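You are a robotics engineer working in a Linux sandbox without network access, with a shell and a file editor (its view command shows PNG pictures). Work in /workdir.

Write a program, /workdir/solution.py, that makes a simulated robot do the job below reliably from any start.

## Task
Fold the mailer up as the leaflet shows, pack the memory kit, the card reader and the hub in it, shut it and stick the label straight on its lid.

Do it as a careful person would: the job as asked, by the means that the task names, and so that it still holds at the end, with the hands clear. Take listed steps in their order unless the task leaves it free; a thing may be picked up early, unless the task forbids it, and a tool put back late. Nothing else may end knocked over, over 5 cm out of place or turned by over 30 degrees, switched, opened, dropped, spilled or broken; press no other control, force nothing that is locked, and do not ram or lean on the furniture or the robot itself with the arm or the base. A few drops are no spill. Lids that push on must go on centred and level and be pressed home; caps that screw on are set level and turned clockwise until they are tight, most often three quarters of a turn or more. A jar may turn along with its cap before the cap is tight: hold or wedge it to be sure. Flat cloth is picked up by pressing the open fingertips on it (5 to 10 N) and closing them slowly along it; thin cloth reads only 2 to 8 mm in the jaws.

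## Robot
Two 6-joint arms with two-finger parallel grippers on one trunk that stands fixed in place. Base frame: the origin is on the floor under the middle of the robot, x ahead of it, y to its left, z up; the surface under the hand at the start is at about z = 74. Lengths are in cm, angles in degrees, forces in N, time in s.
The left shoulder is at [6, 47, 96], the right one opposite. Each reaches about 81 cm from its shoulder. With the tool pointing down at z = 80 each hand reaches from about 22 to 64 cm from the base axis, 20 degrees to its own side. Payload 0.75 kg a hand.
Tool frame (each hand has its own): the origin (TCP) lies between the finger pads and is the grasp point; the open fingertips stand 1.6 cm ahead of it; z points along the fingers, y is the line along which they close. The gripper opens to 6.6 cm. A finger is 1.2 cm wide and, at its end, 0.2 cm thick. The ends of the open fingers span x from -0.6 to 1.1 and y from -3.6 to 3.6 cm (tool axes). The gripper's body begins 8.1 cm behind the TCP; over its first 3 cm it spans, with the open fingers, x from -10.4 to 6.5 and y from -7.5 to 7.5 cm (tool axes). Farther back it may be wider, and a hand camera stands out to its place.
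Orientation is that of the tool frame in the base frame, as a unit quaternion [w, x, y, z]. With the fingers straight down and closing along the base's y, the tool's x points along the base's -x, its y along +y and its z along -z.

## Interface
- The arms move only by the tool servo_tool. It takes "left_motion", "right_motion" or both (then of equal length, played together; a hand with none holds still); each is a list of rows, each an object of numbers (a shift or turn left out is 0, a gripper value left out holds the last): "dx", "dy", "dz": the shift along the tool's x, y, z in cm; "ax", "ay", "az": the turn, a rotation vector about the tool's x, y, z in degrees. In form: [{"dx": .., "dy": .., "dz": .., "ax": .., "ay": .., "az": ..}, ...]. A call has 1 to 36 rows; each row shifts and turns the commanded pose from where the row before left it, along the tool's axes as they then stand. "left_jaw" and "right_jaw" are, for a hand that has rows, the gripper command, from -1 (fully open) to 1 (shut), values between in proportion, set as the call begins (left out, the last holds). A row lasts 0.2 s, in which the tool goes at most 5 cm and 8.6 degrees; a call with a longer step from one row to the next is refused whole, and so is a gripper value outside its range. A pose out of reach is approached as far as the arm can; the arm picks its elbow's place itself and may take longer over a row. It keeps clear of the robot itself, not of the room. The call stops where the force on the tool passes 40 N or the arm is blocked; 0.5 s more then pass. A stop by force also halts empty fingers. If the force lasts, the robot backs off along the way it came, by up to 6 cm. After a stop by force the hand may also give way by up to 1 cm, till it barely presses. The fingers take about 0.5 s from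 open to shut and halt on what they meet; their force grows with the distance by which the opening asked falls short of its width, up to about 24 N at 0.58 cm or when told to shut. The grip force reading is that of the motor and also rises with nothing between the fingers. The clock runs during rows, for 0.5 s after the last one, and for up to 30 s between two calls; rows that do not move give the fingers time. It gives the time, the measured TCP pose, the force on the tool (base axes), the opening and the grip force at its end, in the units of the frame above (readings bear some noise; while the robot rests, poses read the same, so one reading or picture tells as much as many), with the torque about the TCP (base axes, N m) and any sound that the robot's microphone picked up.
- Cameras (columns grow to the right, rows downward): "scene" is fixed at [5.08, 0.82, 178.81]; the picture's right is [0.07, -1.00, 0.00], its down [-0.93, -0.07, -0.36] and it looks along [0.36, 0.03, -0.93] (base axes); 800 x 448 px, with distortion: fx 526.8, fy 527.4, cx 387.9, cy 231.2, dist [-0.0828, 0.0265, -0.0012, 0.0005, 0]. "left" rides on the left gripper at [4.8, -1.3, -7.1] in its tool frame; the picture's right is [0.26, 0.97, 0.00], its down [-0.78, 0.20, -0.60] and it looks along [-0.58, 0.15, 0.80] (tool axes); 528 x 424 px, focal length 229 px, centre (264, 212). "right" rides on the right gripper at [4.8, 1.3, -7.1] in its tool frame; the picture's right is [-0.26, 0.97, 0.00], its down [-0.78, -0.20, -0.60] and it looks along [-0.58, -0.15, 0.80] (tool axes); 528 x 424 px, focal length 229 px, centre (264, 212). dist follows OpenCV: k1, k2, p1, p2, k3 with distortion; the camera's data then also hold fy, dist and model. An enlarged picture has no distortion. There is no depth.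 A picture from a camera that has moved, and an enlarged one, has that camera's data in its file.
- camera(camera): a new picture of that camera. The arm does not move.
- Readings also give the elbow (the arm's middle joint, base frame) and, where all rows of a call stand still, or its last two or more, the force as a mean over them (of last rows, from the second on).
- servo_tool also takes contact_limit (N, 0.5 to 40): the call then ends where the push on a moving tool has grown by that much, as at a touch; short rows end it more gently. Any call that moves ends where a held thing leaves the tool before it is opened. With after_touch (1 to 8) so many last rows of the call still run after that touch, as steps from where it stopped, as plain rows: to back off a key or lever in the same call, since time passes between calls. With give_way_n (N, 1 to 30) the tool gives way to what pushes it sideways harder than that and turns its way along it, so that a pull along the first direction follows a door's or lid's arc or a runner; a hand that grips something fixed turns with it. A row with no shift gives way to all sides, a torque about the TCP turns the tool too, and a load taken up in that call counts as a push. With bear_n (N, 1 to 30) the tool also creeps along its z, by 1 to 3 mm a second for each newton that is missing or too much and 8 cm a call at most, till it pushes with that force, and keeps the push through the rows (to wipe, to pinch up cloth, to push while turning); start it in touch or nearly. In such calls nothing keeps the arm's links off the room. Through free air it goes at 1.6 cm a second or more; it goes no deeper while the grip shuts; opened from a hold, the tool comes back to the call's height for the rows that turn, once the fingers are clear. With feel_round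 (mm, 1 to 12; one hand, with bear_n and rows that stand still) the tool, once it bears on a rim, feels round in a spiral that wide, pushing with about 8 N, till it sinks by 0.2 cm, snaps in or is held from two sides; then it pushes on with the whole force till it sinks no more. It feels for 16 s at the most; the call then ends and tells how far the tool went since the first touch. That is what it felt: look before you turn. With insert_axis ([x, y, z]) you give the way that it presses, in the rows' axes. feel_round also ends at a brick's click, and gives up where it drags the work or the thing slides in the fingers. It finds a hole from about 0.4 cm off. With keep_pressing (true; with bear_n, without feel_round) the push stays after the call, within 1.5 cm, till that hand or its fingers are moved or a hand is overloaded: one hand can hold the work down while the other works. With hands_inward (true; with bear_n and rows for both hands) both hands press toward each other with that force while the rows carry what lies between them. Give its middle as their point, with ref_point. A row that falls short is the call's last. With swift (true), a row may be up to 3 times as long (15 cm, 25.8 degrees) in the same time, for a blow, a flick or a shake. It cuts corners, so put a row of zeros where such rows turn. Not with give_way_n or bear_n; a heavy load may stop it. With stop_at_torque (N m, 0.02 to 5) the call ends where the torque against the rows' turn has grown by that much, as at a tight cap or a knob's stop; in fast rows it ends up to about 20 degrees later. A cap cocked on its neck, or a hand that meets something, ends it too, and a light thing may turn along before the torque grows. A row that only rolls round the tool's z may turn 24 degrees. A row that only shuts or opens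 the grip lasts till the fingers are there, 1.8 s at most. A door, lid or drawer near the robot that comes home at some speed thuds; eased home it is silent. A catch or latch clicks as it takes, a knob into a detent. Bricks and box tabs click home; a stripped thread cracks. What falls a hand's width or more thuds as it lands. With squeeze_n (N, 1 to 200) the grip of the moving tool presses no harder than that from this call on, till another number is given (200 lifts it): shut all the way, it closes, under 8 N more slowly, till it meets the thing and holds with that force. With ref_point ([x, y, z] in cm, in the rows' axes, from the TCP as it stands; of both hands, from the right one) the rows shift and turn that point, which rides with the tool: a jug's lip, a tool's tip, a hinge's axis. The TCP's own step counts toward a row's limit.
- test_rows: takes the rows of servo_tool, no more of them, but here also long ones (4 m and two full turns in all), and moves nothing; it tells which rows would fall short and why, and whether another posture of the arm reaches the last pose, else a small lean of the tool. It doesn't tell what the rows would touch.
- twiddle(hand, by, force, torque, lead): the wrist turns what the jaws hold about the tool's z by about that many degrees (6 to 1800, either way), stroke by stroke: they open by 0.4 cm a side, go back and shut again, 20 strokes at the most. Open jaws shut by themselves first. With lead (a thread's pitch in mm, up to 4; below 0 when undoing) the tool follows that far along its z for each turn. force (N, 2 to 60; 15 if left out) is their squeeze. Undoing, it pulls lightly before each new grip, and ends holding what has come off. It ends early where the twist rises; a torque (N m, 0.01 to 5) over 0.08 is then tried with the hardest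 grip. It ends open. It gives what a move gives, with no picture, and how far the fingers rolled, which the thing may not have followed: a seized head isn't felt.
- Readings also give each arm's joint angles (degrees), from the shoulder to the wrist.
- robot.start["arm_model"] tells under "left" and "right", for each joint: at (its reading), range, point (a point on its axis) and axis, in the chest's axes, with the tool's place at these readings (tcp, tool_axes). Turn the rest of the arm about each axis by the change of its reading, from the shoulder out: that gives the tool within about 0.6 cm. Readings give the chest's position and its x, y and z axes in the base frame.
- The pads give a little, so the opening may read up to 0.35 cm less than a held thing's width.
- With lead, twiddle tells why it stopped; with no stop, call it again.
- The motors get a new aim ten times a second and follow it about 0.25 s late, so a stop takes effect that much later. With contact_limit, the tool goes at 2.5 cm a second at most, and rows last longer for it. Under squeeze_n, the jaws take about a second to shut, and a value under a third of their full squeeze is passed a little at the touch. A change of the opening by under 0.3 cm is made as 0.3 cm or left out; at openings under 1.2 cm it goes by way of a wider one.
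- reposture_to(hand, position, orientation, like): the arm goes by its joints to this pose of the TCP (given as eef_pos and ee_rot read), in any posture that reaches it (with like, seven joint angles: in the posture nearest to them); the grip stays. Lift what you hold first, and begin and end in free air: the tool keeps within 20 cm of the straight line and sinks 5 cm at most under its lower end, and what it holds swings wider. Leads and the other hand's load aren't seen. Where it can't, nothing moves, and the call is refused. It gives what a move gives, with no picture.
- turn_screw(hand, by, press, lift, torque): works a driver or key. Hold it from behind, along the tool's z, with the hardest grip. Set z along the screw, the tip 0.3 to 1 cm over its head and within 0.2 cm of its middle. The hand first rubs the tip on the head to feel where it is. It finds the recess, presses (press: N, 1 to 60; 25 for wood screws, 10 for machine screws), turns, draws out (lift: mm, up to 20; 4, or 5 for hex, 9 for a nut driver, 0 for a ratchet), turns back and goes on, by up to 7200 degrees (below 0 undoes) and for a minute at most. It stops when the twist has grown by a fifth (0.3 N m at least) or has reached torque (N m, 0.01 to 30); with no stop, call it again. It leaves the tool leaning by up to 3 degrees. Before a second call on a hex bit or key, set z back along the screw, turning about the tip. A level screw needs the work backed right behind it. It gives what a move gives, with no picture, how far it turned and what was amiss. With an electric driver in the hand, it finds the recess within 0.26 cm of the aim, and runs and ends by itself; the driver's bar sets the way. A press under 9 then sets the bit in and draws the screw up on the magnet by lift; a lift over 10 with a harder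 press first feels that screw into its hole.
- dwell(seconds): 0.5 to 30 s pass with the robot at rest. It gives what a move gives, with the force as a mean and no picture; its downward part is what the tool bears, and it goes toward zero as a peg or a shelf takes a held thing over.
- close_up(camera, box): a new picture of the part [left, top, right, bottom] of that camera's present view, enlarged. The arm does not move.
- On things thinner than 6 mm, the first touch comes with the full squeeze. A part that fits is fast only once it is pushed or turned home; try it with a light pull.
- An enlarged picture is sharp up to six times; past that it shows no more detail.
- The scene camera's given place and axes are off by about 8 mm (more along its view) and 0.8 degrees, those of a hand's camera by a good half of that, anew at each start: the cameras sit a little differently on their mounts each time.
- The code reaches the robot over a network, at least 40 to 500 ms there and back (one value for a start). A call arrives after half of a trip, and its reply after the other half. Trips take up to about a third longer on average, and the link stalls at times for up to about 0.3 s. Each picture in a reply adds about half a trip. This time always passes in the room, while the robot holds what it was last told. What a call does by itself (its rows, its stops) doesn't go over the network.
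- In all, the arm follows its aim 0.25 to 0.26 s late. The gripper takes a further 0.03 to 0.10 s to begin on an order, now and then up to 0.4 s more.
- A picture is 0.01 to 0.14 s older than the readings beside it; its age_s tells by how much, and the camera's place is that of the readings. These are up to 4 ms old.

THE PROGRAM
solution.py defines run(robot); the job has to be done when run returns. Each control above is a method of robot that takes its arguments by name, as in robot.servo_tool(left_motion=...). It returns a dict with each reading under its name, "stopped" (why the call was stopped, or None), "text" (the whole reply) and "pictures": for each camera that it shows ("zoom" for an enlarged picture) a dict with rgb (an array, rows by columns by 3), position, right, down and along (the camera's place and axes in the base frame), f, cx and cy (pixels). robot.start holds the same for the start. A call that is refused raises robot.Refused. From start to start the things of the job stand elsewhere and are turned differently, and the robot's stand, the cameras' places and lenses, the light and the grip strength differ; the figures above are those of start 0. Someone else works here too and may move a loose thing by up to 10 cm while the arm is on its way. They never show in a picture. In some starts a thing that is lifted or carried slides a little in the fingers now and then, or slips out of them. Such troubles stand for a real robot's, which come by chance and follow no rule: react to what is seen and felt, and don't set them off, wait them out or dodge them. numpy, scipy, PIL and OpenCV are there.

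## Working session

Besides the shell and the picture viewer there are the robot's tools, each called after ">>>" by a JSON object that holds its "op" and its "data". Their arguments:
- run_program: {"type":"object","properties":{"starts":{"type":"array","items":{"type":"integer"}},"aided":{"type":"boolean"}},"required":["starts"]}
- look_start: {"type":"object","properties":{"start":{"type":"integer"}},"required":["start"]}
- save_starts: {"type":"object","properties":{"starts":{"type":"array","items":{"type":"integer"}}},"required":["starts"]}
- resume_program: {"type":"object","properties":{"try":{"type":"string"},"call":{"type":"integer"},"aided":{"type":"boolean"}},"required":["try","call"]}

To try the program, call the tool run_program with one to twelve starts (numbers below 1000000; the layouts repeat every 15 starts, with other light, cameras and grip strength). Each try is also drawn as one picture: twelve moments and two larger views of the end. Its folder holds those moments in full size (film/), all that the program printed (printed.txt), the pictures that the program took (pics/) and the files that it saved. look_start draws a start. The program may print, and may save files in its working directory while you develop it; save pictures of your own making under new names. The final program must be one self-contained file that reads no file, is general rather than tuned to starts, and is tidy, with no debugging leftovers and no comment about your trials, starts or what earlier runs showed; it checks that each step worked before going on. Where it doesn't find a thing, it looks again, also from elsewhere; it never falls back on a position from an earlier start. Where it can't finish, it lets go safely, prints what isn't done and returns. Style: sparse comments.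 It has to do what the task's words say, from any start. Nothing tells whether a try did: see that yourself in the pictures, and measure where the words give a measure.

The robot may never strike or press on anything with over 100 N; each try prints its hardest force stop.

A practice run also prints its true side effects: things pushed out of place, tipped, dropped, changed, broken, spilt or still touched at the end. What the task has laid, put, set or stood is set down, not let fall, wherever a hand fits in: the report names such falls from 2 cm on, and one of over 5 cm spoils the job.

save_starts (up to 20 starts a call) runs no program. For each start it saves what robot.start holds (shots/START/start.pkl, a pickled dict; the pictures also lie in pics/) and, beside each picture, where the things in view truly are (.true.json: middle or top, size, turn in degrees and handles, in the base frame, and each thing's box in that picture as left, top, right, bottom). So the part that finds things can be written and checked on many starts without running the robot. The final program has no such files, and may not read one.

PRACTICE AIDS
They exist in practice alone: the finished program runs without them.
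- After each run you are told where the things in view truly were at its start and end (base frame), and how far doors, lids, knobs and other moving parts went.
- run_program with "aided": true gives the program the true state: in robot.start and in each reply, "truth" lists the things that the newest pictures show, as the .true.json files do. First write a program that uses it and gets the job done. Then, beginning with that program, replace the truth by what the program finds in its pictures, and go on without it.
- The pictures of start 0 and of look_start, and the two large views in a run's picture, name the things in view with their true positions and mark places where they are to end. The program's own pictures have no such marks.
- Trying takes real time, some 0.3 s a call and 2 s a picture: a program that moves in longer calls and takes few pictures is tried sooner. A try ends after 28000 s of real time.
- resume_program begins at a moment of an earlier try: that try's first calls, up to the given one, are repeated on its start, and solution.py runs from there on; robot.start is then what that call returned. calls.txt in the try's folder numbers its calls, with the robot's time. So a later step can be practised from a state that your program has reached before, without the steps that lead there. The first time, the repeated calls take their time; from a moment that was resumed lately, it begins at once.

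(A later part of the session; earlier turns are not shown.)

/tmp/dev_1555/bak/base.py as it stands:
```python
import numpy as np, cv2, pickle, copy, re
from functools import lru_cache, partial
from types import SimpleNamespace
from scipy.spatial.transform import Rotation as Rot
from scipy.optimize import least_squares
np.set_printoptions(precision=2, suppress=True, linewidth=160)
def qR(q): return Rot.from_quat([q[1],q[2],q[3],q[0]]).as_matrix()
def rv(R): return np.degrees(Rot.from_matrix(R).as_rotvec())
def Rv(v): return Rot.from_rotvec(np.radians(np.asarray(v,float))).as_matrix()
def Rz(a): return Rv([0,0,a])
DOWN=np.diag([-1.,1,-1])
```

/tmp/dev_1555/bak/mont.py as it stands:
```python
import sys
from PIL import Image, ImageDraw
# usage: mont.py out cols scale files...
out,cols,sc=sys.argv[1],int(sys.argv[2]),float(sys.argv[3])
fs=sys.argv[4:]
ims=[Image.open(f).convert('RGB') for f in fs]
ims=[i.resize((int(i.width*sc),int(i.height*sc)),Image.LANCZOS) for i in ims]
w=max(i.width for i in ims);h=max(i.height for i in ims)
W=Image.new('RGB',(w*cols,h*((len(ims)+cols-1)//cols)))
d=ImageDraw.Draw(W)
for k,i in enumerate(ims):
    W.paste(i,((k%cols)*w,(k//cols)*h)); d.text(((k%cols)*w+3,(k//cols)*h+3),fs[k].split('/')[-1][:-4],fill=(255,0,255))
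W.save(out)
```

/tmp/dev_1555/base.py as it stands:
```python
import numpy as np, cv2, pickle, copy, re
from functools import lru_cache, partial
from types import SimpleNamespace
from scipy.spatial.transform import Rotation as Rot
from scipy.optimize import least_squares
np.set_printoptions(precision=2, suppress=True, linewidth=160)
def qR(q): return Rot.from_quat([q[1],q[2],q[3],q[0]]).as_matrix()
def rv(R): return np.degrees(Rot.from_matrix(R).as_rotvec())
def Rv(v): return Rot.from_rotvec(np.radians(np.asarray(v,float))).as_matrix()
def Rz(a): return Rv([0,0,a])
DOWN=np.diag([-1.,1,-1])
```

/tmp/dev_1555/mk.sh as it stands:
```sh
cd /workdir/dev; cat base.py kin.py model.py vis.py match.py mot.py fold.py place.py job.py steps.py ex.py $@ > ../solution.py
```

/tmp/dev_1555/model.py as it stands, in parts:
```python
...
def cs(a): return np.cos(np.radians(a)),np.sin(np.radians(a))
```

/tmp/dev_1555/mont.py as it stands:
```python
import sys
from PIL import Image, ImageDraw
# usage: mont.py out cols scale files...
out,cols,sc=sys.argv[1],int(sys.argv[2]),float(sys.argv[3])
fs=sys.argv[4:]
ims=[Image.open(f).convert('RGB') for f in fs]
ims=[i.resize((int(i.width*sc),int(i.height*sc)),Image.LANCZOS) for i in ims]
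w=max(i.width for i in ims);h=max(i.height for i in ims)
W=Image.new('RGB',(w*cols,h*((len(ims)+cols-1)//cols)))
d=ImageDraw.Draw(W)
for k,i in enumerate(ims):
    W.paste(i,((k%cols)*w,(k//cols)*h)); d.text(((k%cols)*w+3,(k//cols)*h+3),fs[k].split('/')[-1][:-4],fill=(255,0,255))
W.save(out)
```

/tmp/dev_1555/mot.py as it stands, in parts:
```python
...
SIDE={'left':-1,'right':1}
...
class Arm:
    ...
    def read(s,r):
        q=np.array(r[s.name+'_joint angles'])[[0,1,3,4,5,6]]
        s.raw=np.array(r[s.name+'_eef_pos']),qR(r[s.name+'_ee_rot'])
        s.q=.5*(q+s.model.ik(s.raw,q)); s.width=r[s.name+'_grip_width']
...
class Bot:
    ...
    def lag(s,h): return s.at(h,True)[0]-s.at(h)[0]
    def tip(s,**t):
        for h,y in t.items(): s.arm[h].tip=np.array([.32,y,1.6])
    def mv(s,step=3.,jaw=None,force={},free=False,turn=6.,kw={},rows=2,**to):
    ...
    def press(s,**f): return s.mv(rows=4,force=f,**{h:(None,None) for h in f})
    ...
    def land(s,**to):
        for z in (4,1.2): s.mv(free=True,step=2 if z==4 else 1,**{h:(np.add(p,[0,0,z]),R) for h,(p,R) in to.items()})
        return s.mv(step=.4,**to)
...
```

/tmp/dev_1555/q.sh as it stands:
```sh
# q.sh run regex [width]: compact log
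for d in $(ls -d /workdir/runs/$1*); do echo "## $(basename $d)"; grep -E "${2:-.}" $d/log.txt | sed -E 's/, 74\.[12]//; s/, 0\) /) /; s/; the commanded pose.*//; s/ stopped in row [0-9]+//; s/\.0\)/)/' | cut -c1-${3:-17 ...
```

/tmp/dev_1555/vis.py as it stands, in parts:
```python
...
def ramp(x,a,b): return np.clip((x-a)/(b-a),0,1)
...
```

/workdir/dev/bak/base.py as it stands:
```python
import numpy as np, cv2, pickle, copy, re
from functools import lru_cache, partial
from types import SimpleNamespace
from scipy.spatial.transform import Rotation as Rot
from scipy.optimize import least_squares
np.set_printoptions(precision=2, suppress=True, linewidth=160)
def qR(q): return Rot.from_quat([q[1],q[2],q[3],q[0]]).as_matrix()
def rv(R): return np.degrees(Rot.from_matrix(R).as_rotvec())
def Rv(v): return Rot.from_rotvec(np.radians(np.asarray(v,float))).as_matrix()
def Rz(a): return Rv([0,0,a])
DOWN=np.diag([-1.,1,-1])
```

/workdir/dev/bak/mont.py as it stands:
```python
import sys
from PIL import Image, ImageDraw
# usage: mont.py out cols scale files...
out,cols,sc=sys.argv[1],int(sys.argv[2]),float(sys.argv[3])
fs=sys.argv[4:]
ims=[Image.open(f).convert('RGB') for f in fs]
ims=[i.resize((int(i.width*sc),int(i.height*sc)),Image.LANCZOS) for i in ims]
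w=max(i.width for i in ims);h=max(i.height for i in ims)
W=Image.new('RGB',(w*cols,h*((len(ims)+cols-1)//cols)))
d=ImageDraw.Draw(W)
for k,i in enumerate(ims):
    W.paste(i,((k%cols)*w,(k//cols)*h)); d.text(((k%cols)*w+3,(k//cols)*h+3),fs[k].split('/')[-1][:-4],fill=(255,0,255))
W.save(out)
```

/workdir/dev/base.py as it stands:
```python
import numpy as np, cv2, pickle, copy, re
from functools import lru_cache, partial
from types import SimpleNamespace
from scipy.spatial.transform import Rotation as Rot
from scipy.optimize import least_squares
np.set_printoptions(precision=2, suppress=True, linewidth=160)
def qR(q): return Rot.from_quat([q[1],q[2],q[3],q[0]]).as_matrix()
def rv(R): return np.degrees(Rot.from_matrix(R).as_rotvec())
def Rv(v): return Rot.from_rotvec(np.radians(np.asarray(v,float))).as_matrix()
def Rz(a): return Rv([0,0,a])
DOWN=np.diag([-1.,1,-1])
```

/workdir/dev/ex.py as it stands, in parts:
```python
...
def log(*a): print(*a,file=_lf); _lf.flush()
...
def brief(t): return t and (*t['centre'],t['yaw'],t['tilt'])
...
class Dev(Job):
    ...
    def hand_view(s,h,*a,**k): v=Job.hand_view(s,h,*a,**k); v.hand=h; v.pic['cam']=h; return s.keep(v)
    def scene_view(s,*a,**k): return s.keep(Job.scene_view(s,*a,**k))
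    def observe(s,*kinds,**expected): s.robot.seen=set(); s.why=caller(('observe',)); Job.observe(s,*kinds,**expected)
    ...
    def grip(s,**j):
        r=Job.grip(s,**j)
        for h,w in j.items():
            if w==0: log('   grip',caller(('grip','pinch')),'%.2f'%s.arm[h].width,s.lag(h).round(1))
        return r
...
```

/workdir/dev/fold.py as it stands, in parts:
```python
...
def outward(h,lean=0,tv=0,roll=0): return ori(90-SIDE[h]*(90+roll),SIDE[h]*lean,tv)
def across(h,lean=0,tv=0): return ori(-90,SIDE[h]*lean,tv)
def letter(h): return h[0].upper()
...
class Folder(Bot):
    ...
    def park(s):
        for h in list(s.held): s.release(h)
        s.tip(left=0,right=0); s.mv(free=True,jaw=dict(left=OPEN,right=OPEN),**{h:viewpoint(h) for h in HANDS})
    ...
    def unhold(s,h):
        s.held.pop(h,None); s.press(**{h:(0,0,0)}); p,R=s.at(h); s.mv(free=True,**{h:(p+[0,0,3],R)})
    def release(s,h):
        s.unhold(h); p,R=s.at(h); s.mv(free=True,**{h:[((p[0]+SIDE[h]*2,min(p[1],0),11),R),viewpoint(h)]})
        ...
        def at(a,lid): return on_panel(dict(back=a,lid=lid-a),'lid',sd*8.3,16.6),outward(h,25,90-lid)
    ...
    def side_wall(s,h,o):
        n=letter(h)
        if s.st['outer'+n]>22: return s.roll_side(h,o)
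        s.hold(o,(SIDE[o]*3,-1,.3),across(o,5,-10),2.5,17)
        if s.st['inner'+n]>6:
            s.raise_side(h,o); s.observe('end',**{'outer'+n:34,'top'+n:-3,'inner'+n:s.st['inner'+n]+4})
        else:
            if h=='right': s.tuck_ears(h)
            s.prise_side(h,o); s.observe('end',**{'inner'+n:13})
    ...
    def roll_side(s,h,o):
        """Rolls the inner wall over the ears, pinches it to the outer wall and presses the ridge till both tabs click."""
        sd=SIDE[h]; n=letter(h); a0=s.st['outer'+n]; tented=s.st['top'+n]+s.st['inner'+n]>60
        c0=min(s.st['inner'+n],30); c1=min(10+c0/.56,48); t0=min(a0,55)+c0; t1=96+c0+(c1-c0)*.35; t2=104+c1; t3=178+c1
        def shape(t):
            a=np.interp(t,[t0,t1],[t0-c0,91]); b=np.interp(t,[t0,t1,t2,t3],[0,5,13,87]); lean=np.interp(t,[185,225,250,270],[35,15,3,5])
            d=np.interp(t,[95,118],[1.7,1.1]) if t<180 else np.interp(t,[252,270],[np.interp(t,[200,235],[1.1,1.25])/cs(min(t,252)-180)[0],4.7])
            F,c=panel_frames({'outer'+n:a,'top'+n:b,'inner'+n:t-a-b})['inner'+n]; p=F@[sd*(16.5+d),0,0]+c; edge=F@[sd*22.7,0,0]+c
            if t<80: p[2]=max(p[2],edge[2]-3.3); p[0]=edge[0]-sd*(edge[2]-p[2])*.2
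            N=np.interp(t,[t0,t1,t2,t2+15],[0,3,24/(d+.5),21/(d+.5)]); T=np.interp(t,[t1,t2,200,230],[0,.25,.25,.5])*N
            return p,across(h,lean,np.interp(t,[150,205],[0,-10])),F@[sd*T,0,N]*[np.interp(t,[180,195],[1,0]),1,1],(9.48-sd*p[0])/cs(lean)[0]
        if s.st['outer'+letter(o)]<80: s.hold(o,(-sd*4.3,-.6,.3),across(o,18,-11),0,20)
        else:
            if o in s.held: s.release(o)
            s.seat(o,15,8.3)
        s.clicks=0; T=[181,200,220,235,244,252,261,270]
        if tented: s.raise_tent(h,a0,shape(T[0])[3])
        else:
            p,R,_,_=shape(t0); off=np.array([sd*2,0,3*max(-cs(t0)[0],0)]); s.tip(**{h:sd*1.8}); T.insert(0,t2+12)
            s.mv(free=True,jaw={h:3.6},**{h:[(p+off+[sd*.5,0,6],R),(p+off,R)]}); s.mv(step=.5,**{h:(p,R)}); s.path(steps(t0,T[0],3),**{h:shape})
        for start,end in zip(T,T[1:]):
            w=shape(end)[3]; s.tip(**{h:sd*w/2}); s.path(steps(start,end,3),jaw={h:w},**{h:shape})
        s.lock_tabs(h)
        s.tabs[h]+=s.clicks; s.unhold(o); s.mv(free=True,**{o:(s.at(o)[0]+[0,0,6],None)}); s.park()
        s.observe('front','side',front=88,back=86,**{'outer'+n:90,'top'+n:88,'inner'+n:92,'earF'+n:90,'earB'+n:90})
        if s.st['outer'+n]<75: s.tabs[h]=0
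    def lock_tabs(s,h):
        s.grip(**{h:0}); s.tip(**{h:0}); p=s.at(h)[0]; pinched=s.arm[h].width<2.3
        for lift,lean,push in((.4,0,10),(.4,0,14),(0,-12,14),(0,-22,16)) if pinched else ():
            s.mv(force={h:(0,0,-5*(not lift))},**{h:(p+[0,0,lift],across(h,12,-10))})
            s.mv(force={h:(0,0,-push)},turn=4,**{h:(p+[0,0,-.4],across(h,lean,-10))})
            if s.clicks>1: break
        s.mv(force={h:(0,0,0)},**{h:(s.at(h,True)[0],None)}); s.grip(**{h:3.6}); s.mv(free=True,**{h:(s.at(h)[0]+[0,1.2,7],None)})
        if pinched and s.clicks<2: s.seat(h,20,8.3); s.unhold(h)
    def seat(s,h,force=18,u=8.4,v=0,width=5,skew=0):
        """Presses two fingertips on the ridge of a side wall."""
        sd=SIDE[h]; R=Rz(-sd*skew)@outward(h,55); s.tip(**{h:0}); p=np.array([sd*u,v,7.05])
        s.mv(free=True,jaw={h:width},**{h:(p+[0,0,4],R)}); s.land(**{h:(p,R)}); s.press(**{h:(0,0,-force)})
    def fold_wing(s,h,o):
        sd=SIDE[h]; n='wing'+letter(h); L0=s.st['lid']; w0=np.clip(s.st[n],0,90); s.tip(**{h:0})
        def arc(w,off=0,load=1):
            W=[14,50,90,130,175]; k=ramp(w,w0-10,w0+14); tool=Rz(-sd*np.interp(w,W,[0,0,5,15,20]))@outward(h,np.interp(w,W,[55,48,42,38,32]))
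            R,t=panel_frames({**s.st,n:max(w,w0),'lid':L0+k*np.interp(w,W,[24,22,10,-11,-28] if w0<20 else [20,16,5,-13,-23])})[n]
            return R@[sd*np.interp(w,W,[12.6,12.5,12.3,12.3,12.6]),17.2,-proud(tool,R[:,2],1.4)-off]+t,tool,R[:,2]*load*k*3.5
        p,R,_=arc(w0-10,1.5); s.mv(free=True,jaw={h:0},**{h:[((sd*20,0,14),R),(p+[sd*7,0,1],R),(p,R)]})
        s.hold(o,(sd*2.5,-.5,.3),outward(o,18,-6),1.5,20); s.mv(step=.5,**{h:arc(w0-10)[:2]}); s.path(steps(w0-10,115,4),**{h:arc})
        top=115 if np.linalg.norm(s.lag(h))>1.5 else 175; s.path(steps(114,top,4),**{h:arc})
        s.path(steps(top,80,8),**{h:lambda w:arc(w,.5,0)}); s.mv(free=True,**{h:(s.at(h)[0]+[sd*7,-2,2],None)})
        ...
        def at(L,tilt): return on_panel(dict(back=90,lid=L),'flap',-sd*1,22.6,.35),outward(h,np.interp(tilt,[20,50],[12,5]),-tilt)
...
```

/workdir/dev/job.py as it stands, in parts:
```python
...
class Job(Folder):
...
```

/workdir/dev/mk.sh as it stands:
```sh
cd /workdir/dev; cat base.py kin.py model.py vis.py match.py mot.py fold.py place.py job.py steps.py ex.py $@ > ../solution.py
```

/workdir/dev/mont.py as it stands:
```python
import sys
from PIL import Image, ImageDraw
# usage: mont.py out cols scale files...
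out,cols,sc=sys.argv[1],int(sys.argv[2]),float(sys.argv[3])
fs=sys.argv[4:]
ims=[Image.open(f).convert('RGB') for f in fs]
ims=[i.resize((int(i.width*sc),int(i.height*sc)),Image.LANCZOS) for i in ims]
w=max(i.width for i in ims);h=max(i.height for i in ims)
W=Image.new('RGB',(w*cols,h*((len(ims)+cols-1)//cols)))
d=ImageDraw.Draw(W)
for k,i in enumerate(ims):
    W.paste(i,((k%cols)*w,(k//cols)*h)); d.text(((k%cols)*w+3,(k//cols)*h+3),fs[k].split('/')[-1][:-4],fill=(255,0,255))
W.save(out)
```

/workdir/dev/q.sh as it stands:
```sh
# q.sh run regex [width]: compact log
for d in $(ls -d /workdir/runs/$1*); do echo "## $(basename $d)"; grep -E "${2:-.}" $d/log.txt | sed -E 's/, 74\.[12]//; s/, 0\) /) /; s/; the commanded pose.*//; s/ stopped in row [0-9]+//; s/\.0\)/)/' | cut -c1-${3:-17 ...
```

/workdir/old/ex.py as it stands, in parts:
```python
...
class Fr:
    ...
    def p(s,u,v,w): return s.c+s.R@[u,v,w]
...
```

>>> {"op": "resume_program", "data": {"try": "runs/106_start153", "call": 517, "aided": true}}

```text
start 153: the program ran to its end; ended at 1138 s after 49 calls; force stops 1, the hardest at 40 N; side effects: post mailer right inner is still touched; post mailer left roll is still touched; picture: runs/112_start153/film.png
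truly, at the start (base frame, cm): mailer middle [35.4, 11.3, 74.1], turned -87.0 degrees; memory kit middle [45.4, 42.0, 75.2], turned 82.0 degrees; mailer inside top [35.8, 11.3, 74.3], turned -87.0 degrees; card reader middle [52.9, 40.9, 75.2], turned 82.0 degrees; hub middle [60.5, 39.9, 75.2], turned 82.0 degrees; label middle [32.9, -32.3, 81.5], turned -95.0 degrees; mailer left inner wall middle [34.5, 31.0, 74.1], turned to 0.0 degrees (shut 90.0, open 0.0); mailer left wall top middle [34.6, 27.5, 74.1], turned to 0.0 degrees (shut 90.0, open 0.0); mailer right front ear middle [27.4, -0.4, 74.1], turned to -0.0 degrees (shut 90.0, open 0.0); mailer left outer wall middle [34.8, 23.9, 74.1], turned to -0.0 degrees (shut 90.0, open 0.0); mailer left front ear middle [26.3, 22.3, 74.1], turned to -0.0 degrees (shut 90.0, open 0.0); mailer right outer wall middle [35.9, -1.3, 74.1], turned to -0.0 degrees (shut 90.0, open 0.0); mailer right wall top middle [36.1, -4.8, 74.1], turned to 0.0 degrees (shut 90.0, open 0.0); mailer right inner wall middle [36.2, -8.4, 74.1], turned to 0.0 degrees (shut 90.0, open 0.0); mailer front wall middle [26.7, 10.9, 74.1], turned to 0.0 degrees (shut 90.0, open 0.0); mailer left back ear middle [43.3, 23.1, 74.1], turned to 0.0 degrees (shut 90.0, open 0.0)
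truly, at the end (base frame, cm): mailer middle [35.4, 10.4, 74.2], turned -90.0 degrees; mailer inside top [35.8, 10.4, 74.3], turned -90.0 degrees; hub middle [60.5, 39.9, 75.2], turned 82.0 degrees; label middle [32.9, -32.3, 81.5], turned -95.0 degrees; mailer right outer wall middle [35.4, 1.1, 77.4], turned to 89.4 degrees (shut 90.0, open 0.0); mailer left wall top middle [35.4, 19.4, 80.6], turned to 94.9 degrees (shut 90.0, open 0.0); mailer right inner wall middle [35.4, 2.3, 77.8], turned to 105.6 degrees (shut 90.0, open 0.0); mailer right front ear middle [32.4, 1.4, 77.2], turned to 89.8 degrees (shut 90.0, open 0.0); mailer right back ear middle [38.4, 1.4, 77.2], turned to 89.5 degrees (shut 90.0, open 0.0); mailer right wall top middle [35.4, 1.3, 80.8], turned to 63.4 degrees (shut 90.0, open 0.0); mailer left outer wall middle [35.4, 19.8, 77.4], turned to 89.6 degrees (shut 90.0, open 0.0); mailer left inner wall middle [35.4, 19.1, 77.4], turned to 85.3 degrees (shut 90.0, open 0.0); mailer left lid wing middle [43.6, 21.0, 85.1], turned to -0.4 degrees (shut 90.0, open 0.0); mailer front wall middle [30.1, 10.4, 77.4], turned to 90.5 degrees (shut 90.0, open 0.0); mailer back wall middle [40.8, 10.4, 77.4], turned to 90.4 degrees (shut 90.0, open 0.0); mailer lid middle [43.6, 10.4, 85.1], turned to -33.1 degrees (shut 90.0, open 0.0)
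truly, parts that move: mailer left inner wall turns from 90 (shut) to 0 (open) degrees: 0 at the start, 0 to 85.9 on the way, 85.3 at the end; mailer left wall top turns from 90 (shut) to 0 (open) degrees: 0 at the start, 0 to 95.1 on the way, 94.9 at the end; mailer right front ear turns from 90 (shut) to 0 (open) degrees: -0 at the start, -0 to 91.2 on the way, 89.8 at the end; mailer left outer wall turns from 90 (shut) to 0 (open) degrees: -0 at the start, -0 to 90.4 on the way, 89.6 at the end; mailer left front ear turns from 90 (shut) to 0 (open) degrees: -0 at the start, -0 to 89.5 on the way, 89.5 at the end; mailer right outer wall turns from 90 (shut) to 0 (open) degrees: -0 at the start, -0 to 90.4 on the way, 89.4 at the end; mailer right wall top turns from 90 (shut) to 0 (open) degrees: 0 at the start, 0 to 67.9 on the way, 63.4 at the end; mailer right inner wall turns from 90 (shut) to 0 (open) degrees: 0 at the start, 0 to 119.3 on the way, 105.6 at the end
```

```bash
cd /workdir/dev; sh q.sh 112 . 200
```

```text
## 112_start153
resume 106_start153 17 1.1
== 17 [8] locking the right side wall call 517 t1036
   move x=36.0 y=10.0 yaw=-88.5 > x=36.0 y=10.0 yaw=-90.0
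   grip carry 0.24 [-0.  -0.  -0.1]
  position t1075 (35.4, 10.0, -90) d(0.1 0.0 0.1) topR=41(60) innerR=68(50) topL=94(83) innerL=86(95)
   seat left other width 6.60 lag [ 0.07  0.04 -0.25]
    . end (35.4, 10.5, -90) outerR=90 topR=66 innerR=114 w1.12 [ 7.8 -0.5  1.8] [-0.6 -0.5 -0.1] [-15.   6.  -4.] 0
   grip lock_tabs 0.88 [-0.6 -0.6 -0.2]
    . pinch (35.4, 10.4, -90) outerR=90 topR=66 innerR=114 w0.88 [ 8.3 -0.5  1.8] [-0.6 -0.5 -0.2] [-16.   5.   0.] 0
    . light (35.4, 10.3, 74.3, -90.0, 1) outerR=90 topR=66 innerR=114 w0.88 [ 8.4 -0.5  2.1] [-0.5 -0.5  0.2] [ 9. -6. -0.] 0
    . down (35.4, 10.4, -90) outerR=90 topR=67 innerR=113 w0.92 [ 8.4 -0.5  1.2] [-0.5 -0.5 -0.1] [-2.  0.  8.] 0
    . lean -6 (35.4, 10.4, -90) outerR=90 topR=68 innerR=112 w0.95 [ 8.5 -0.5  1.1] [-0.5 -0.5 -0.3] [ 7. -4.  7.] 0
    . lean -12 (35.4, 10.4, -90) outerR=90 topR=68 innerR=112 w1.53 [ 8.7 -0.5  1. ] [-0.3 -0.5 -0.3] [13. -7.  8.] 0
    . down (35.4, 10.4, -90) outerR=90 topR=68 innerR=112 w1.56 [ 8.6 -0.4  0.7] [-0.3 -0.4 -0. ] [-2.  1. 12.] 0
    . open (35.4, 10.4, -90) outerR=89 topR=64 innerR=106 w3.64 [ 8.6 -0.3  0.9] [-0.1  0.   0.2] [12. -6.  2.] 0
STUCK x
```

```bash
cd /workdir/dev; python - <<'E'
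s=open('fold.py').read()
old=s[s.index("    def lock_tabs(s,h):"):s.index("    def seat(s,h,")]
new='''    def lock_tabs(s,h):
        s.grip(**{h:0}); s.tip(**{h:0}); p=s.at(h)[0]
        for push in(10,14,16) if 1.2<s.arm[h].width<2.3 else ():
            s.mv(force={h:(0,0,0)},**{h:(p+[0,0,.4],across(h,12,-10))})
            s.mv(force={h:(0,0,-push)},turn=4,**{h:(p+[0,0,-.4],across(h,0,-10))})
            if s.clicks>1: break
        s.mv(force={h:(0,0,0)},**{h:(s.at(h,True)[0],None)}); s.grip(**{h:3.6}); s.mv(free=True,**{h:(s.at(h)[0]+[0,1.2,7],None)})
    def push_tabs_home(s,h,o):
        """For a wall that stands with its tabs short of the slots: one hand bears on the ridge, the other pushes the inner wall's foot."""
        sd=SIDE[h]; R=outward(o,40,-6); s.park(); s.clicks=0; s.seat(h,5,8.3)
        s.mv(free=True,jaw={o:3},**{o:((sd*3,0,10),R)}); s.land(**{o:((sd*4.5,0,1.8),R)}); s.mv(step=.5,**{o:((sd*6.5,0,1.8),R)})
        for push in(6,10):
            s.mv(step=.3,force={o:(sd*push,0,0),h:(-sd*push/2,0,-5)},**{o:((sd*8.2,0,1.8),R),h:(None,None)})
            s.press(**{o:(sd*5,0,0),h:(-sd*2,0,-20)})
            if s.clicks>1: break
        s.mv(step=1,force={o:(0,0,0)},**{o:((sd*4.5,0,2),R)}); s.release(o); s.release(h); s.check_side(h)
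    def check_side(s,h):
        n=letter(h); s.tabs[h]+=s.clicks; s.park()
        s.observe('front','side',front=88,back=86,**{'outer'+n:90,'top'+n:88,'inner'+n:92,'earF'+n:90,'earB'+n:90})
        if s.st['outer'+n]<75: s.tabs[h]=0
'''
s=s.replace(old,new)
old=s[s.index("        s.tabs[h]+=s.clicks; s.unhold(o)"):s.index("    def lock_tabs(s,h):")]
s=s.replace("        s.lock_tabs(h)\n"+old,"        s.lock_tabs(h); s.unhold(o); s.mv(free=True,**{o:(s.at(o)[0]+[0,0,6],None)}); s.check_side(h)\n")
s=s.replace("        if s.st['outer'+n]>22: return s.roll_side(h,o)\n","        if s.st['outer'+n]>78: return s.push_tabs_home(h,o)\n        if s.st['outer'+n]>22: return s.roll_side(h,o)\n")
open('fold.py','w').write(s)
E
cat > cfg.py <<'E'
ORACLE=False; RESUME=['106_start153']; MORE=2; WATCH=('mv:push_tabs_home',); PEEK=('scene','left'); ZOOM=lambda s,t:([8,0,5],18)
E
sh mk.sh cfg.py
```

```text
(no output)
```

>>> {"op": "resume_program", "data": {"try": "runs/106_start153", "call": 517, "aided": true}}

```text
start 153: the program ran to its end; ended at 1228 s after 97 calls; force stops 0; side effects: none; picture: runs/113_start153/film.png
truly, at the start (base frame, cm): mailer middle [35.4, 11.3, 74.1], turned -87.0 degrees; memory kit middle [45.4, 42.0, 75.2], turned 82.0 degrees; mailer inside top [35.8, 11.3, 74.3], turned -87.0 degrees; card reader middle [52.9, 40.9, 75.2], turned 82.0 degrees; hub middle [60.5, 39.9, 75.2], turned 82.0 degrees; label middle [32.9, -32.3, 81.5], turned -95.0 degrees; mailer left inner wall middle [34.5, 31.0, 74.1], turned to 0.0 degrees (shut 90.0, open 0.0); mailer left wall top middle [34.6, 27.5, 74.1], turned to 0.0 degrees (shut 90.0, open 0.0); mailer right front ear middle [27.4, -0.4, 74.1], turned to -0.0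 degrees (shut 90.0, open 0.0); mailer left outer wall middle [34.8, 23.9, 74.1], turned to -0.0 degrees (shut 90.0, open 0.0); mailer left front ear middle [26.3, 22.3, 74.1], turned to -0.0 degrees (shut 90.0, open 0.0); mailer right outer wall middle [35.9, -1.3, 74.1], turned to -0.0 degrees (shut 90.0, open 0.0); mailer right wall top middle [36.1, -4.8, 74.1], turned to 0.0 degrees (shut 90.0, open 0.0); mailer right inner wall middle [36.2, -8.4, 74.1], turned to 0.0 degrees (shut 90.0, open 0.0); mailer front wall middle [26.7, 10.9, 74.1], turned to 0.0 degrees (shut 90.0, open 0.0); mailer left back ear middle [43.3, 23.1, 74.1], turned to 0.0 degrees (shut 90.0, open 0.0)
truly, at the end (base frame, cm): mailer middle [35.2, 10.9, 74.2], turned -91.0 degrees; memory kit middle [45.4, 42.0, 75.2], turned 82.0 degrees; mailer inside top [35.6, 10.9, 74.3], turned -91.0 degrees; hub middle [60.5, 39.9, 75.2], turned 82.0 degrees; label middle [32.9, -32.3, 81.5], turned -95.0 degrees; mailer right wall top middle [35.0, -2.4, 79.6], turned to 42.6 degrees (shut 90.0, open 0.0); mailer right inner wall middle [35.0, 0.7, 80.8], turned to 70.6 degrees (shut 90.0, open 0.0); mailer left wall top middle [35.3, 19.9, 80.6], turned to 95.0 degrees (shut 90.0, open 0.0); mailer left lid wing middle [43.6, 21.4, 85.1], turned to -0.4 degrees (shut 90.0, open 0.0); mailer right lid wing middle [43.2, 0.2, 85.1], turned to -0.1 degrees (shut 90.0, open 0.0); mailer left outer wall middle [35.3, 20.3, 77.4], turned to 89.6 degrees (shut 90.0, open 0.0); mailer left front ear middle [32.3, 20.0, 77.2], turned to 89.5 degrees (shut 90.0, open 0.0); mailer right outer wall middle [35.0, -0.4, 76.7], turned to 51.8 degrees (shut 90.0, open 0.0); mailer left inner wall middle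 [35.3, 19.6, 77.4], turned to 85.3 degrees (shut 90.0, open 0.0); mailer right front ear middle [32.1, 1.9, 77.2], turned to 89.1 degrees (shut 90.0, open 0.0); mailer left back ear middle [38.3, 19.9, 77.2], turned to 89.5 degrees (shut 90.0, open 0.0)
truly, parts that move: mailer left inner wall turns from 90 (shut) to 0 (open) degrees: 0 at the start, 0 to 85.9 on the way, 85.3 at the end; mailer left wall top turns from 90 (shut) to 0 (open) degrees: 0 at the start, 0 to 95.2 on the way, 95 at the end; mailer right front ear turns from 90 (shut) to 0 (open) degrees: -0 at the start, -0 to 91.2 on the way, 89.1 at the end; mailer left outer wall turns from 90 (shut) to 0 (open) degrees: -0 at the start, -0 to 89.8 on the way, 89.6 at the end; mailer left front ear turns from 90 (shut) to 0 (open) degrees: -0 at the start, -0 to 90.1 on the way, 89.5 at the end; mailer right outer wall turns from 90 (shut) to 0 (open) degrees: -0 at the start, -0 to 90.1 on the way, 51.8 at the end; mailer right wall top turns from 90 (shut) to 0 (open) degrees: 0 at the start, 0 to 67.2 on the way, 42.6 at the end; mailer right inner wall turns from 90 (shut) to 0 (open) degrees: 0 at the start, 0 to 113.8 on the way, 70.6 at the end
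```

```bash
cd /workdir/dev; sh q.sh 113 . 220
```

```text
## 113_start153
resume 106_start153 17 1.1
== 17 [8] locking the right side wall call 517 t1036
   move x=36.0 y=10.0 yaw=-88.5 > x=36.0 y=10.0 yaw=-90.0
   grip carry 0.24 [-0.1  0.1 -0. ]
  position t1074 (35.3, 9.9, -90) d(0.2 0.0 0.4) topR=41(63) innerR=68(50) topL=94(83) innerL=86(95)
   seat left other width 6.60 lag [ 0.08 -0.01 -0.24]
   grip lock_tabs 0.88 [-0.5 -0.7 -0.1]
  check_side t1142 (35.4, 10.3, -90) d(0.1 -0.0 -0.1) front=(90) back=(91) outerR=52 topR=43(62) innerR=71(50) earFR=89 earBR=(90) topL=95(83) innerL=85(95)
== 18 [8] locking the right side wall call 574 t1142
   seat left other width 6.60 lag [-0.04 -0.13 -0.21]
   grip lock_tabs 0.88 [-0.8 -0.5 -0.2]
  check_side t1216 (35.2, 10.9, -91) d(0.1 0.0 0.4) front=(90) back=(91) outerR=52 topR=43(59) innerR=71(53) earFR=89 earBR=89 topL=95(83) innerL=85(95)
STUCK more
```

```bash
cd /workdir/dev; cat > cfg.py <<'E'
ORACLE=False; RESUME=['106_start153']; MORE=1; WATCH=('roll_side',); EVERY=9; PEEK=('scene',); ZOOM=lambda s,t:([8,0,5],18)
def pk(s,h,tag):
    P=s.robot; P.seen=set(); Job.scene_view(s,s.c+s.G@[SIDE[h]*8,0,5],16); Job.hand_view(s,h); n=letter(h)
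    log('    .',tag,brief(P.things.get('mailer')),*['%s=%.0f%s'%(k+n,P.ang[k+n],'' if k+n in P.seen else '?') for k in('outer','top','inner')],'w%.2f'%s.arm[h].width,s.at(h,True)[0].round(1),s.lag(h).round(1),(s.G.T@s.r[h+'_force']).round(),s.clicks)
def raise_tent(s,h,a0,width):
    Job.raise_tent(s,h,a0,3.5); sd=SIDE[h]; pk(s,h,'tent'); R=across(h,58,-6); s.tip(**{h:-sd*1.75})
    s.mv(turn=4,**{h:((sd*9.48,0,5.2),R)}); s.tip(**{h:-sd*1.3}); s.mv(jaw={h:2.6},**{h:((sd*9.48,0,5.2),R)}); pk(s,h,'lean')
    for F in(8,14,20,25,30):
        s.mv(rows=4,force={h:(-sd*1,0,-F)},**{h:((sd*9.48,0,4.3),R)}); pk(s,h,'F%d'%F)
    s.mv(rows=4,force={h:(-sd*1,0,0)},**{h:((sd*9.48,0,5.6),R)}); pk(s,h,'off')
    Job.raise_tent(s,h,80,width) if 0 else None
    s.tip(**{h:-sd*width/2}); s.mv(jaw={h:width},**{h:((sd*9.48,0,5.5),across(h,35,-6))}); pk(s,h,'back')
Dev.raise_tent=raise_tent
def lock_tabs(s,h):
    pk(s,h,'end'); Job.lock_tabs(s,h)
Dev.lock_tabs=lock_tabs
E
sh mk.sh cfg.py
```

```text
(no output)
```

>>> {"op": "resume_program", "data": {"try": "runs/106_start153", "call": 517, "aided": true}}

```text
start 153: the program ran to its end; ended at 1184 s after 87 calls; force stops 0; side effects: none; picture: runs/114_start153/film.png
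truly, at the start (base frame, cm): mailer middle [35.4, 11.3, 74.1], turned -87.0 degrees; memory kit middle [45.4, 42.0, 75.2], turned 82.0 degrees; mailer inside top [35.8, 11.3, 74.3], turned -87.0 degrees; card reader middle [52.9, 40.9, 75.2], turned 82.0 degrees; hub middle [60.5, 39.9, 75.2], turned 82.0 degrees; label middle [32.9, -32.3, 81.5], turned -95.0 degrees; mailer left inner wall middle [34.5, 31.0, 74.1], turned to 0.0 degrees (shut 90.0, open 0.0); mailer left wall top middle [34.6, 27.5, 74.1], turned to 0.0 degrees (shut 90.0, open 0.0); mailer right front ear middle [27.4, -0.4, 74.1], turned to -0.0 degrees (shut 90.0, open 0.0); mailer left outer wall middle [34.8, 23.9, 74.1], turned to -0.0 degrees (shut 90.0, open 0.0); mailer left front ear middle [26.3, 22.3, 74.1], turned to -0.0 degrees (shut 90.0, open 0.0); mailer right outer wall middle [35.9, -1.3, 74.1], turned to -0.0 degrees (shut 90.0, open 0.0); mailer right wall top middle [36.1, -4.8, 74.1], turned to 0.0 degrees (shut 90.0, open 0.0); mailer right inner wall middle [36.2, -8.4, 74.1], turned to 0.0 degrees (shut 90.0, open 0.0); mailer front wall middle [26.7, 10.9, 74.1], turned to 0.0 degrees (shut 90.0, open 0.0); mailer left back ear middle [43.3, 23.1, 74.1], turned to 0.0 degrees (shut 90.0, open 0.0)
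truly, at the end (base frame, cm): mailer middle [36.6, 18.8, 74.1], turned -94.0 degrees; memory kit middle [45.4, 42.0, 75.2], turned 82.0 degrees; mailer inside top [37.0, 18.8, 74.3], turned -94.0 degrees; hub middle [60.5, 39.9, 75.2], turned 82.0 degrees; label middle [32.9, -32.3, 81.5], turned -95.0 degrees; mailer left wall top middle [37.1, 27.8, 80.6], turned to 93.2 degrees (shut 90.0, open 0.0); mailer left lid wing middle [45.5, 28.9, 85.0], turned to -0.4 degrees (shut 90.0, open 0.0); mailer left front ear middle [34.2, 28.0, 77.2], turned to 89.5 degrees (shut 90.0, open 0.0); mailer left inner wall middle [37.1, 27.5, 77.4], turned to 86.1 degrees (shut 90.0, open 0.0); mailer left outer wall middle [37.2, 28.2, 77.4], turned to 89.6 degrees (shut 90.0, open 0.0); mailer left back ear middle [40.1, 27.6, 77.2], turned to 89.5 degrees (shut 90.0, open 0.0); mailer lid middle [44.8, 18.3, 85.0], turned to -33.6 degrees (shut 90.0, open 0.0); mailer front wall middle [31.2, 19.2, 77.4], turned to 90.4 degrees (shut 90.0, open 0.0); mailer right inner wall middle [35.7, 5.2, 79.3], turned to 70.1 degrees (shut 90.0, open 0.0); mailer right wall top middle [35.6, 3.2, 76.6], turned to 42.3 degrees (shut 90.0, open 0.0); mailer back wall middle [41.9, 18.5, 77.4], turned to 90.4 degrees (shut 90.0, open 0.0)
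truly, parts that move: mailer left inner wall turns from 90 (shut) to 0 (open) degrees: 0 at the start, 0 to 86.1 on the way, 86.1 at the end; mailer left wall top turns from 90 (shut) to 0 (open) degrees: 0 at the start, 0 to 94.9 on the way, 93.2 at the end; mailer right front ear turns from 90 (shut) to 0 (open) degrees: -0 at the start, -0 to 91.3 on the way, 89 at the end; mailer left outer wall turns from 90 (shut) to 0 (open) degrees: -0 at the start, -0 to 90.3 on the way, 89.6 at the end; mailer left front ear turns from 90 (shut) to 0 (open) degrees: -0 at the start, -0 to 90 on the way, 89.5 at the end; mailer right outer wall turns from 90 (shut) to 0 (open) degrees: -0 at the start, -0 to 88.2 on the way, 19.2 at the end; mailer right wall top turns from 90 (shut) to 0 (open) degrees: 0 at the start, 0 to 66.7 on the way, 42.3 at the end; mailer right inner wall turns from 90 (shut) to 0 (open) degrees: 0 at the start, 0 to 87.7 on the way, 70.1 at the end
```

```bash
cd /workdir/dev; sh q.sh 114 . 160
```

```text
## 114_start153
resume 106_start153 17 1.1
== 17 [8] locking the right side wall call 517 t1036
   move x=36.0 y=10.0 yaw=-88.5 > x=36.0 y=10.0 yaw=-90.0
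   grip carry 0.24 [-0.   0.1 -0.1]
  position t1073 (35.4, 9.9, -90) d(0.1 0.0 0.1) topR=41(60) innerR=68(51) topL=94(83) innerL=86(95)
   seat left other width 6.60 lag [ 0.1  -0.03 -0.24]
    . tent (35.4, 10.3, -90) outerR=86 topR=41 innerR=68 w3.50 [ 9.3 -0.3  5.4] [-0.2 -0.3 -0.1] [-8.  6. -3.] 0
    . lean (35.4, 10.3, -90) outerR=87 topR=41 innerR=68 w2.62 [ 9.2 -0.3  5.4] [-0.3 -0.3  0.2] [-1.  1.  3.] 0
    . F8 (35.4, 10.3, -90) outerR=84 topR=52 innerR=78 w2.69 [ 9.3 -0.3  4.3] [-0.2 -0.3  0. ] [ 5. -4. 12.] 0
    . F14 (35.4, 10.3, -90) outerR=84 topR=61 innerR=68 w2.79 [ 9.2 -0.3  4.2] [-0.2 -0.3 -0.1] [ 5. -7. 17.] 0
    . F20 (35.4, 10.3, -90) outerR=84 topR=64 innerR=65 w2.86 [ 9.2 -0.3  4.2] [-0.3 -0.3 -0.1] [ 1. -3. 20.] 0
    . F25 (35.4, 10.3, -90) outerR=84 topR=66 innerR=63 w2.86 [ 9.2 -0.3  4.2] [-0.3 -0.3 -0.1] [ 1. -2. 24.] 0
    . F30 (35.4, 10.3, -90) outerR=85 topR=67 innerR=63 w2.89 [ 9.2 -0.3  4.1] [-0.3 -0.3 -0.2] [-1. -1. 30.] 0
  !! 564 raise_tent (right hand): the held thing left the tool
    . off (35.8, 12.5, 74.4, -92.0, 1) outerR=61 topR=34 innerR=71 w2.62 [ 9.6 -0.   5.8] [ 0.1 -0.   0.2] [-3.  3. -6.] 0
    . back (35.7, 12.5, 74.3, -92.0, 1) outerR=66 topR=36 innerR=70 w2.24 [ 9.1 -0.1  6.3] [-0.3 -0.1  0.8] [ 7. -5.  2.] 0
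    . roll_side 200 (36.0, 13.4, -93) outerR=51 topR=54 innerR=65 | l[-8.8  0.   6. ][-0.5  0.  -1.1][2 0 3] r[ 8.  -0.2  6.3][ 0.5 -0.2 -0.4][ 9 -5 10]
    . roll_side 220 (36.4, 15.2, -95) outerR=29 innerR=74 | l[-8.8 -0.   5.9][-0.5 -0.  -1.1][1 1 3] r[ 8.1 -0.3  4.9][ 0.8 -0.3 -0.9][ 9 -4  3]
    . roll_side 235 (36.5, 15.9, -94) outerR=26 innerR=76 | l[-8.8  0.   5.9][-0.5  0.  -1.1][0 1 3] r[ 7.7 -0.1  4.6][ 0.5 -0.1 -0.3][10 -5  2]
    . roll_side 244 (36.5, 16.4, -94) outerR=22 innerR=83 | l[-8.8  0.   5.9][-0.5  0.  -1.1][0 0 2] r[7.4 0.  4.2][0.2 0.  0. ][11 -5  3]
    . roll_side 252 (36.6, 17.2, -93) outerR=14 innerR=88 | l[-8.8  0.   5.9][-0.5  0.  -1.1][0 0 2] r[7.1 0.2 3.4][-0.1  0.2  0.5][11 -5  3]
    . roll_side 261 (36.6, 17.6, -94) outerR=3 topR=47 innerR=80 | l[-8.8  0.   5.9][-0.5  0.  -1.2][ 0 -1  3] r[ 7.7 -0.1  2.4][-0.  -0.1  0.1][-12   6  -3]
    . roll_side 270 (36.6, 17.7, -94) outerR=7 topR=43 innerR=71 | l[-8.8 -0.   5.9][-0.5 -0.  -1.2][0 0 2] r[ 8.3 -0.1  2.1][-0.1 -0.1  0.1][-11   5  -4]
    . end (36.6, 17.7, -94) outerR=8 topR=42 innerR=71 w1.09 [ 8.3 -0.1  2.1] [-0.1 -0.1  0.1] [-11.   5.  -4.] 0
   grip lock_tabs 0.00 [-0.1 -0.   0.1]
  check_side t1175 (36.6, 18.8, -94) d(0.1 -0.0 0.8) front=90 back=90 outerR=19 topR=42(66) innerR=70(47) earFR=89 earBR=(89) topL=93(83) innerL=86(95)
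STUCK more
```

```bash
cd /workdir/dev; ls ../runs/114_start153/pics/*.png | tail -32 | head -20 | xargs -n1 basename | tr '\n' ' '; python mont.py /tmp/a.png 3 .66 $(ls ../runs/114_start153/pics/*.png | tail -29 | head -18 | awk 'NR>=5&&NR<=16')
```

```text
612_right.png 614_zoom.png 615_right.png 617_zoom.png 618_right.png 620_zoom.png 621_right.png 623_zoom.png 624_right.png 626_zoom.png 627_right.png 630_zoom.png 631_right.png 633_zoom.png 634_right.png 636_zoom.png 638_zoom.png 640_zoom.png 642_zoom.png 644_zoom.png 
```

View /tmp/a.png

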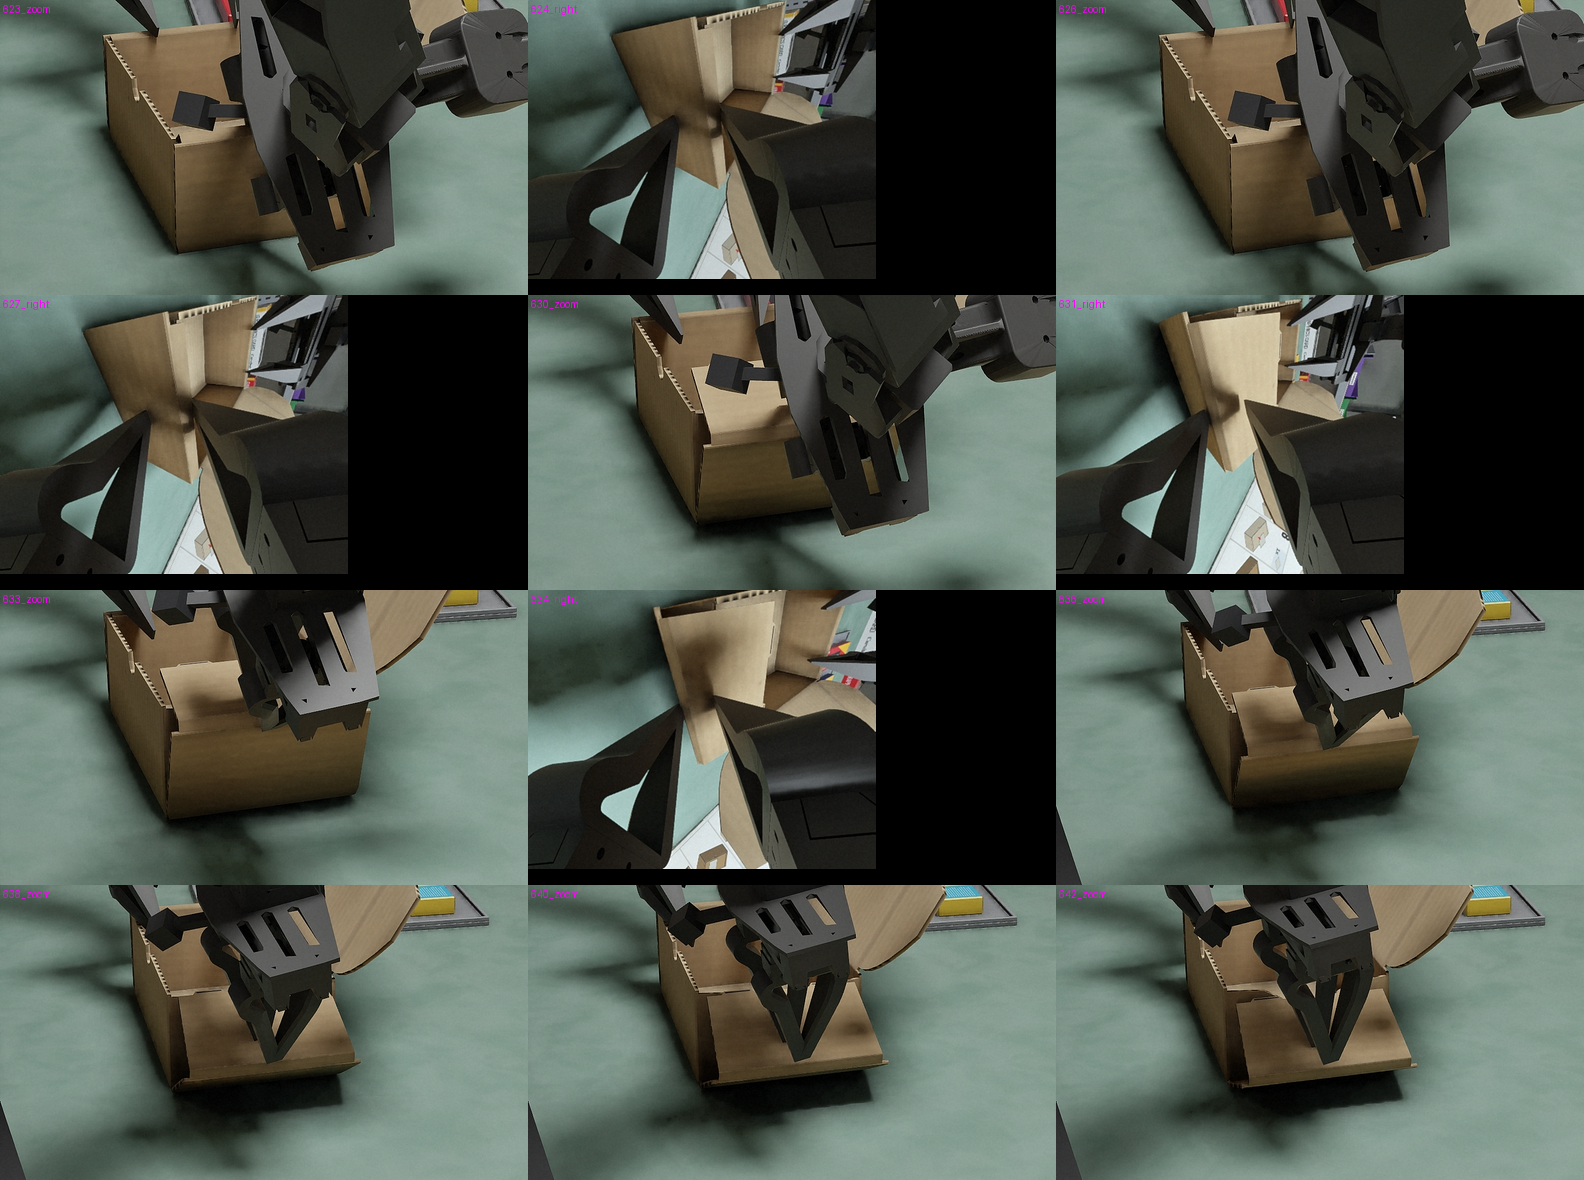

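```bash
cd /workdir/dev; python - <<'E'
s=open('fold.py').read()
s=s.replace("""            return p,across(h,lean,np.interp(t,[150,205],[0,-10])),F@[sd*T,0,N]*[np.interp(t,[180,195],[1,0]),1,1],(9.48-sd*p[0])/cs(lean)[0]""",
"""            push=F@[sd*T,0,N]*[1-ramp(t,180,195),1,1]-[sd*np.interp(t,[150,170,195,235,252],[0,2,5,4,0]),0,0]
            return p,across(h,lean,np.interp(t,[150,205],[0,-10])),push,(9.48-sd*p[0])/cs(lean)[0]""")
open('fold.py','w').write(s)
E
cat > cfg.py <<'E'
ORACLE=False; RESUME=['106_start153']; MORE=1; WATCH=('roll_side','mv:lock_tabs'); EVERY=99; PEEK=('scene',); ZOOM=lambda s,t:([8,0,5],22)
E
sh mk.sh cfg.py
```

```text
(no output)
```

>>> {"op": "resume_program", "data": {"try": "runs/106_start153", "call": 467, "aided": true}}

```text
start 153: the program ran to its end; ended at 1049 s after 61 calls; force stops 0; side effects: none; picture: runs/115_start153/film.png
truly, at the start (base frame, cm): mailer middle [35.4, 11.3, 74.1], turned -87.0 degrees; memory kit middle [45.4, 42.0, 75.2], turned 82.0 degrees; mailer inside top [35.8, 11.3, 74.3], turned -87.0 degrees; card reader middle [52.9, 40.9, 75.2], turned 82.0 degrees; hub middle [60.5, 39.9, 75.2], turned 82.0 degrees; label middle [32.9, -32.3, 81.5], turned -95.0 degrees; mailer left inner wall middle [34.5, 31.0, 74.1], turned to 0.0 degrees (shut 90.0, open 0.0); mailer left wall top middle [34.6, 27.5, 74.1], turned to 0.0 degrees (shut 90.0, open 0.0); mailer right front ear middle [27.4, -0.4, 74.1], turned to -0.0 degrees (shut 90.0, open 0.0); mailer left outer wall middle [34.8, 23.9, 74.1], turned to -0.0 degrees (shut 90.0, open 0.0); mailer left front ear middle [26.3, 22.3, 74.1], turned to -0.0 degrees (shut 90.0, open 0.0); mailer right outer wall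 middle [35.9, -1.3, 74.1], turned to -0.0 degrees (shut 90.0, open 0.0); mailer right wall top middle [36.1, -4.8, 74.1], turned to 0.0 degrees (shut 90.0, open 0.0); mailer right inner wall middle [36.2, -8.4, 74.1], turned to 0.0 degrees (shut 90.0, open 0.0); mailer front wall middle [26.7, 10.9, 74.1], turned to 0.0 degrees (shut 90.0, open 0.0); mailer left back ear middle [43.3, 23.1, 74.1], turned to 0.0 degrees (shut 90.0, open 0.0)
truly, at the end (base frame, cm): mailer middle [31.3, 9.9, 74.2], turned -89.0 degrees; memory kit middle [45.4, 42.0, 75.2], turned 82.0 degrees; mailer inside top [31.7, 9.9, 74.3], turned -89.0 degrees; hub middle [60.5, 39.9, 75.2], turned 82.0 degrees; label middle [32.9, -32.3, 81.5], turned -95.0 degrees; mailer left wall top middle [31.2, 18.9, 80.6], turned to 95.0 degrees (shut 90.0, open 0.0); mailer right wall top middle [31.5, 0.9, 80.7], turned to 81.6 degrees (shut 90.0, open 0.0); mailer left lid wing middle [39.6, 20.6, 84.9], turned to -0.4 degrees (shut 90.0, open 0.0); mailer right lid wing middle [39.9, -0.6, 84.9], turned to 0.0 degrees (shut 90.0, open 0.0); mailer left outer wall middle [31.2, 19.2, 77.4], turned to 89.6 degrees (shut 90.0, open 0.0); mailer right outer wall middle [31.5, 0.5, 77.4], turned to 89.6 degrees (shut 90.0, open 0.0); mailer right front ear middle [28.4, 0.8, 77.3], turned to 89.5 degrees (shut 90.0, open 0.0); mailer left front ear middle [28.2, 18.9, 77.3], turned to 89.5 degrees (shut 90.0, open 0.0); mailer right inner wall middle [31.4, 1.2, 77.6], turned to 97.7 degrees (shut 90.0, open 0.0); mailer left inner wall middle [31.2, 18.6, 77.4], turned to 85.3 degrees (shut 90.0, open 0.0); mailer left back ear middle [34.2, 18.9, 77.2], turned to 89.5 degrees (shut 90.0, open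 0.0)
truly, parts that move: mailer left inner wall turns from 90 (shut) to 0 (open) degrees: 0 at the start, 0 to 97.5 on the way, 85.3 at the end; mailer left wall top turns from 90 (shut) to 0 (open) degrees: 0 at the start, 0 to 95 on the way, 95 at the end; mailer right front ear turns from 90 (shut) to 0 (open) degrees: -0 at the start, -0 to 96.2 on the way, 89.5 at the end; mailer left outer wall turns from 90 (shut) to 0 (open) degrees: -0 at the start, -0 to 89.9 on the way, 89.6 at the end; mailer left front ear turns from 90 (shut) to 0 (open) degrees: -0 at the start, -0 to 89.6 on the way, 89.5 at the end; mailer right outer wall turns from 90 (shut) to 0 (open) degrees: -0 at the start, -0 to 90.4 on the way, 89.6 at the end; mailer right wall top turns from 90 (shut) to 0 (open) degrees: 0 at the start, 0 to 98.1 on the way, 81.6 at the end; mailer right inner wall turns from 90 (shut) to 0 (open) degrees: 0 at the start, 0 to 105.9 on the way, 97.7 at the end
```

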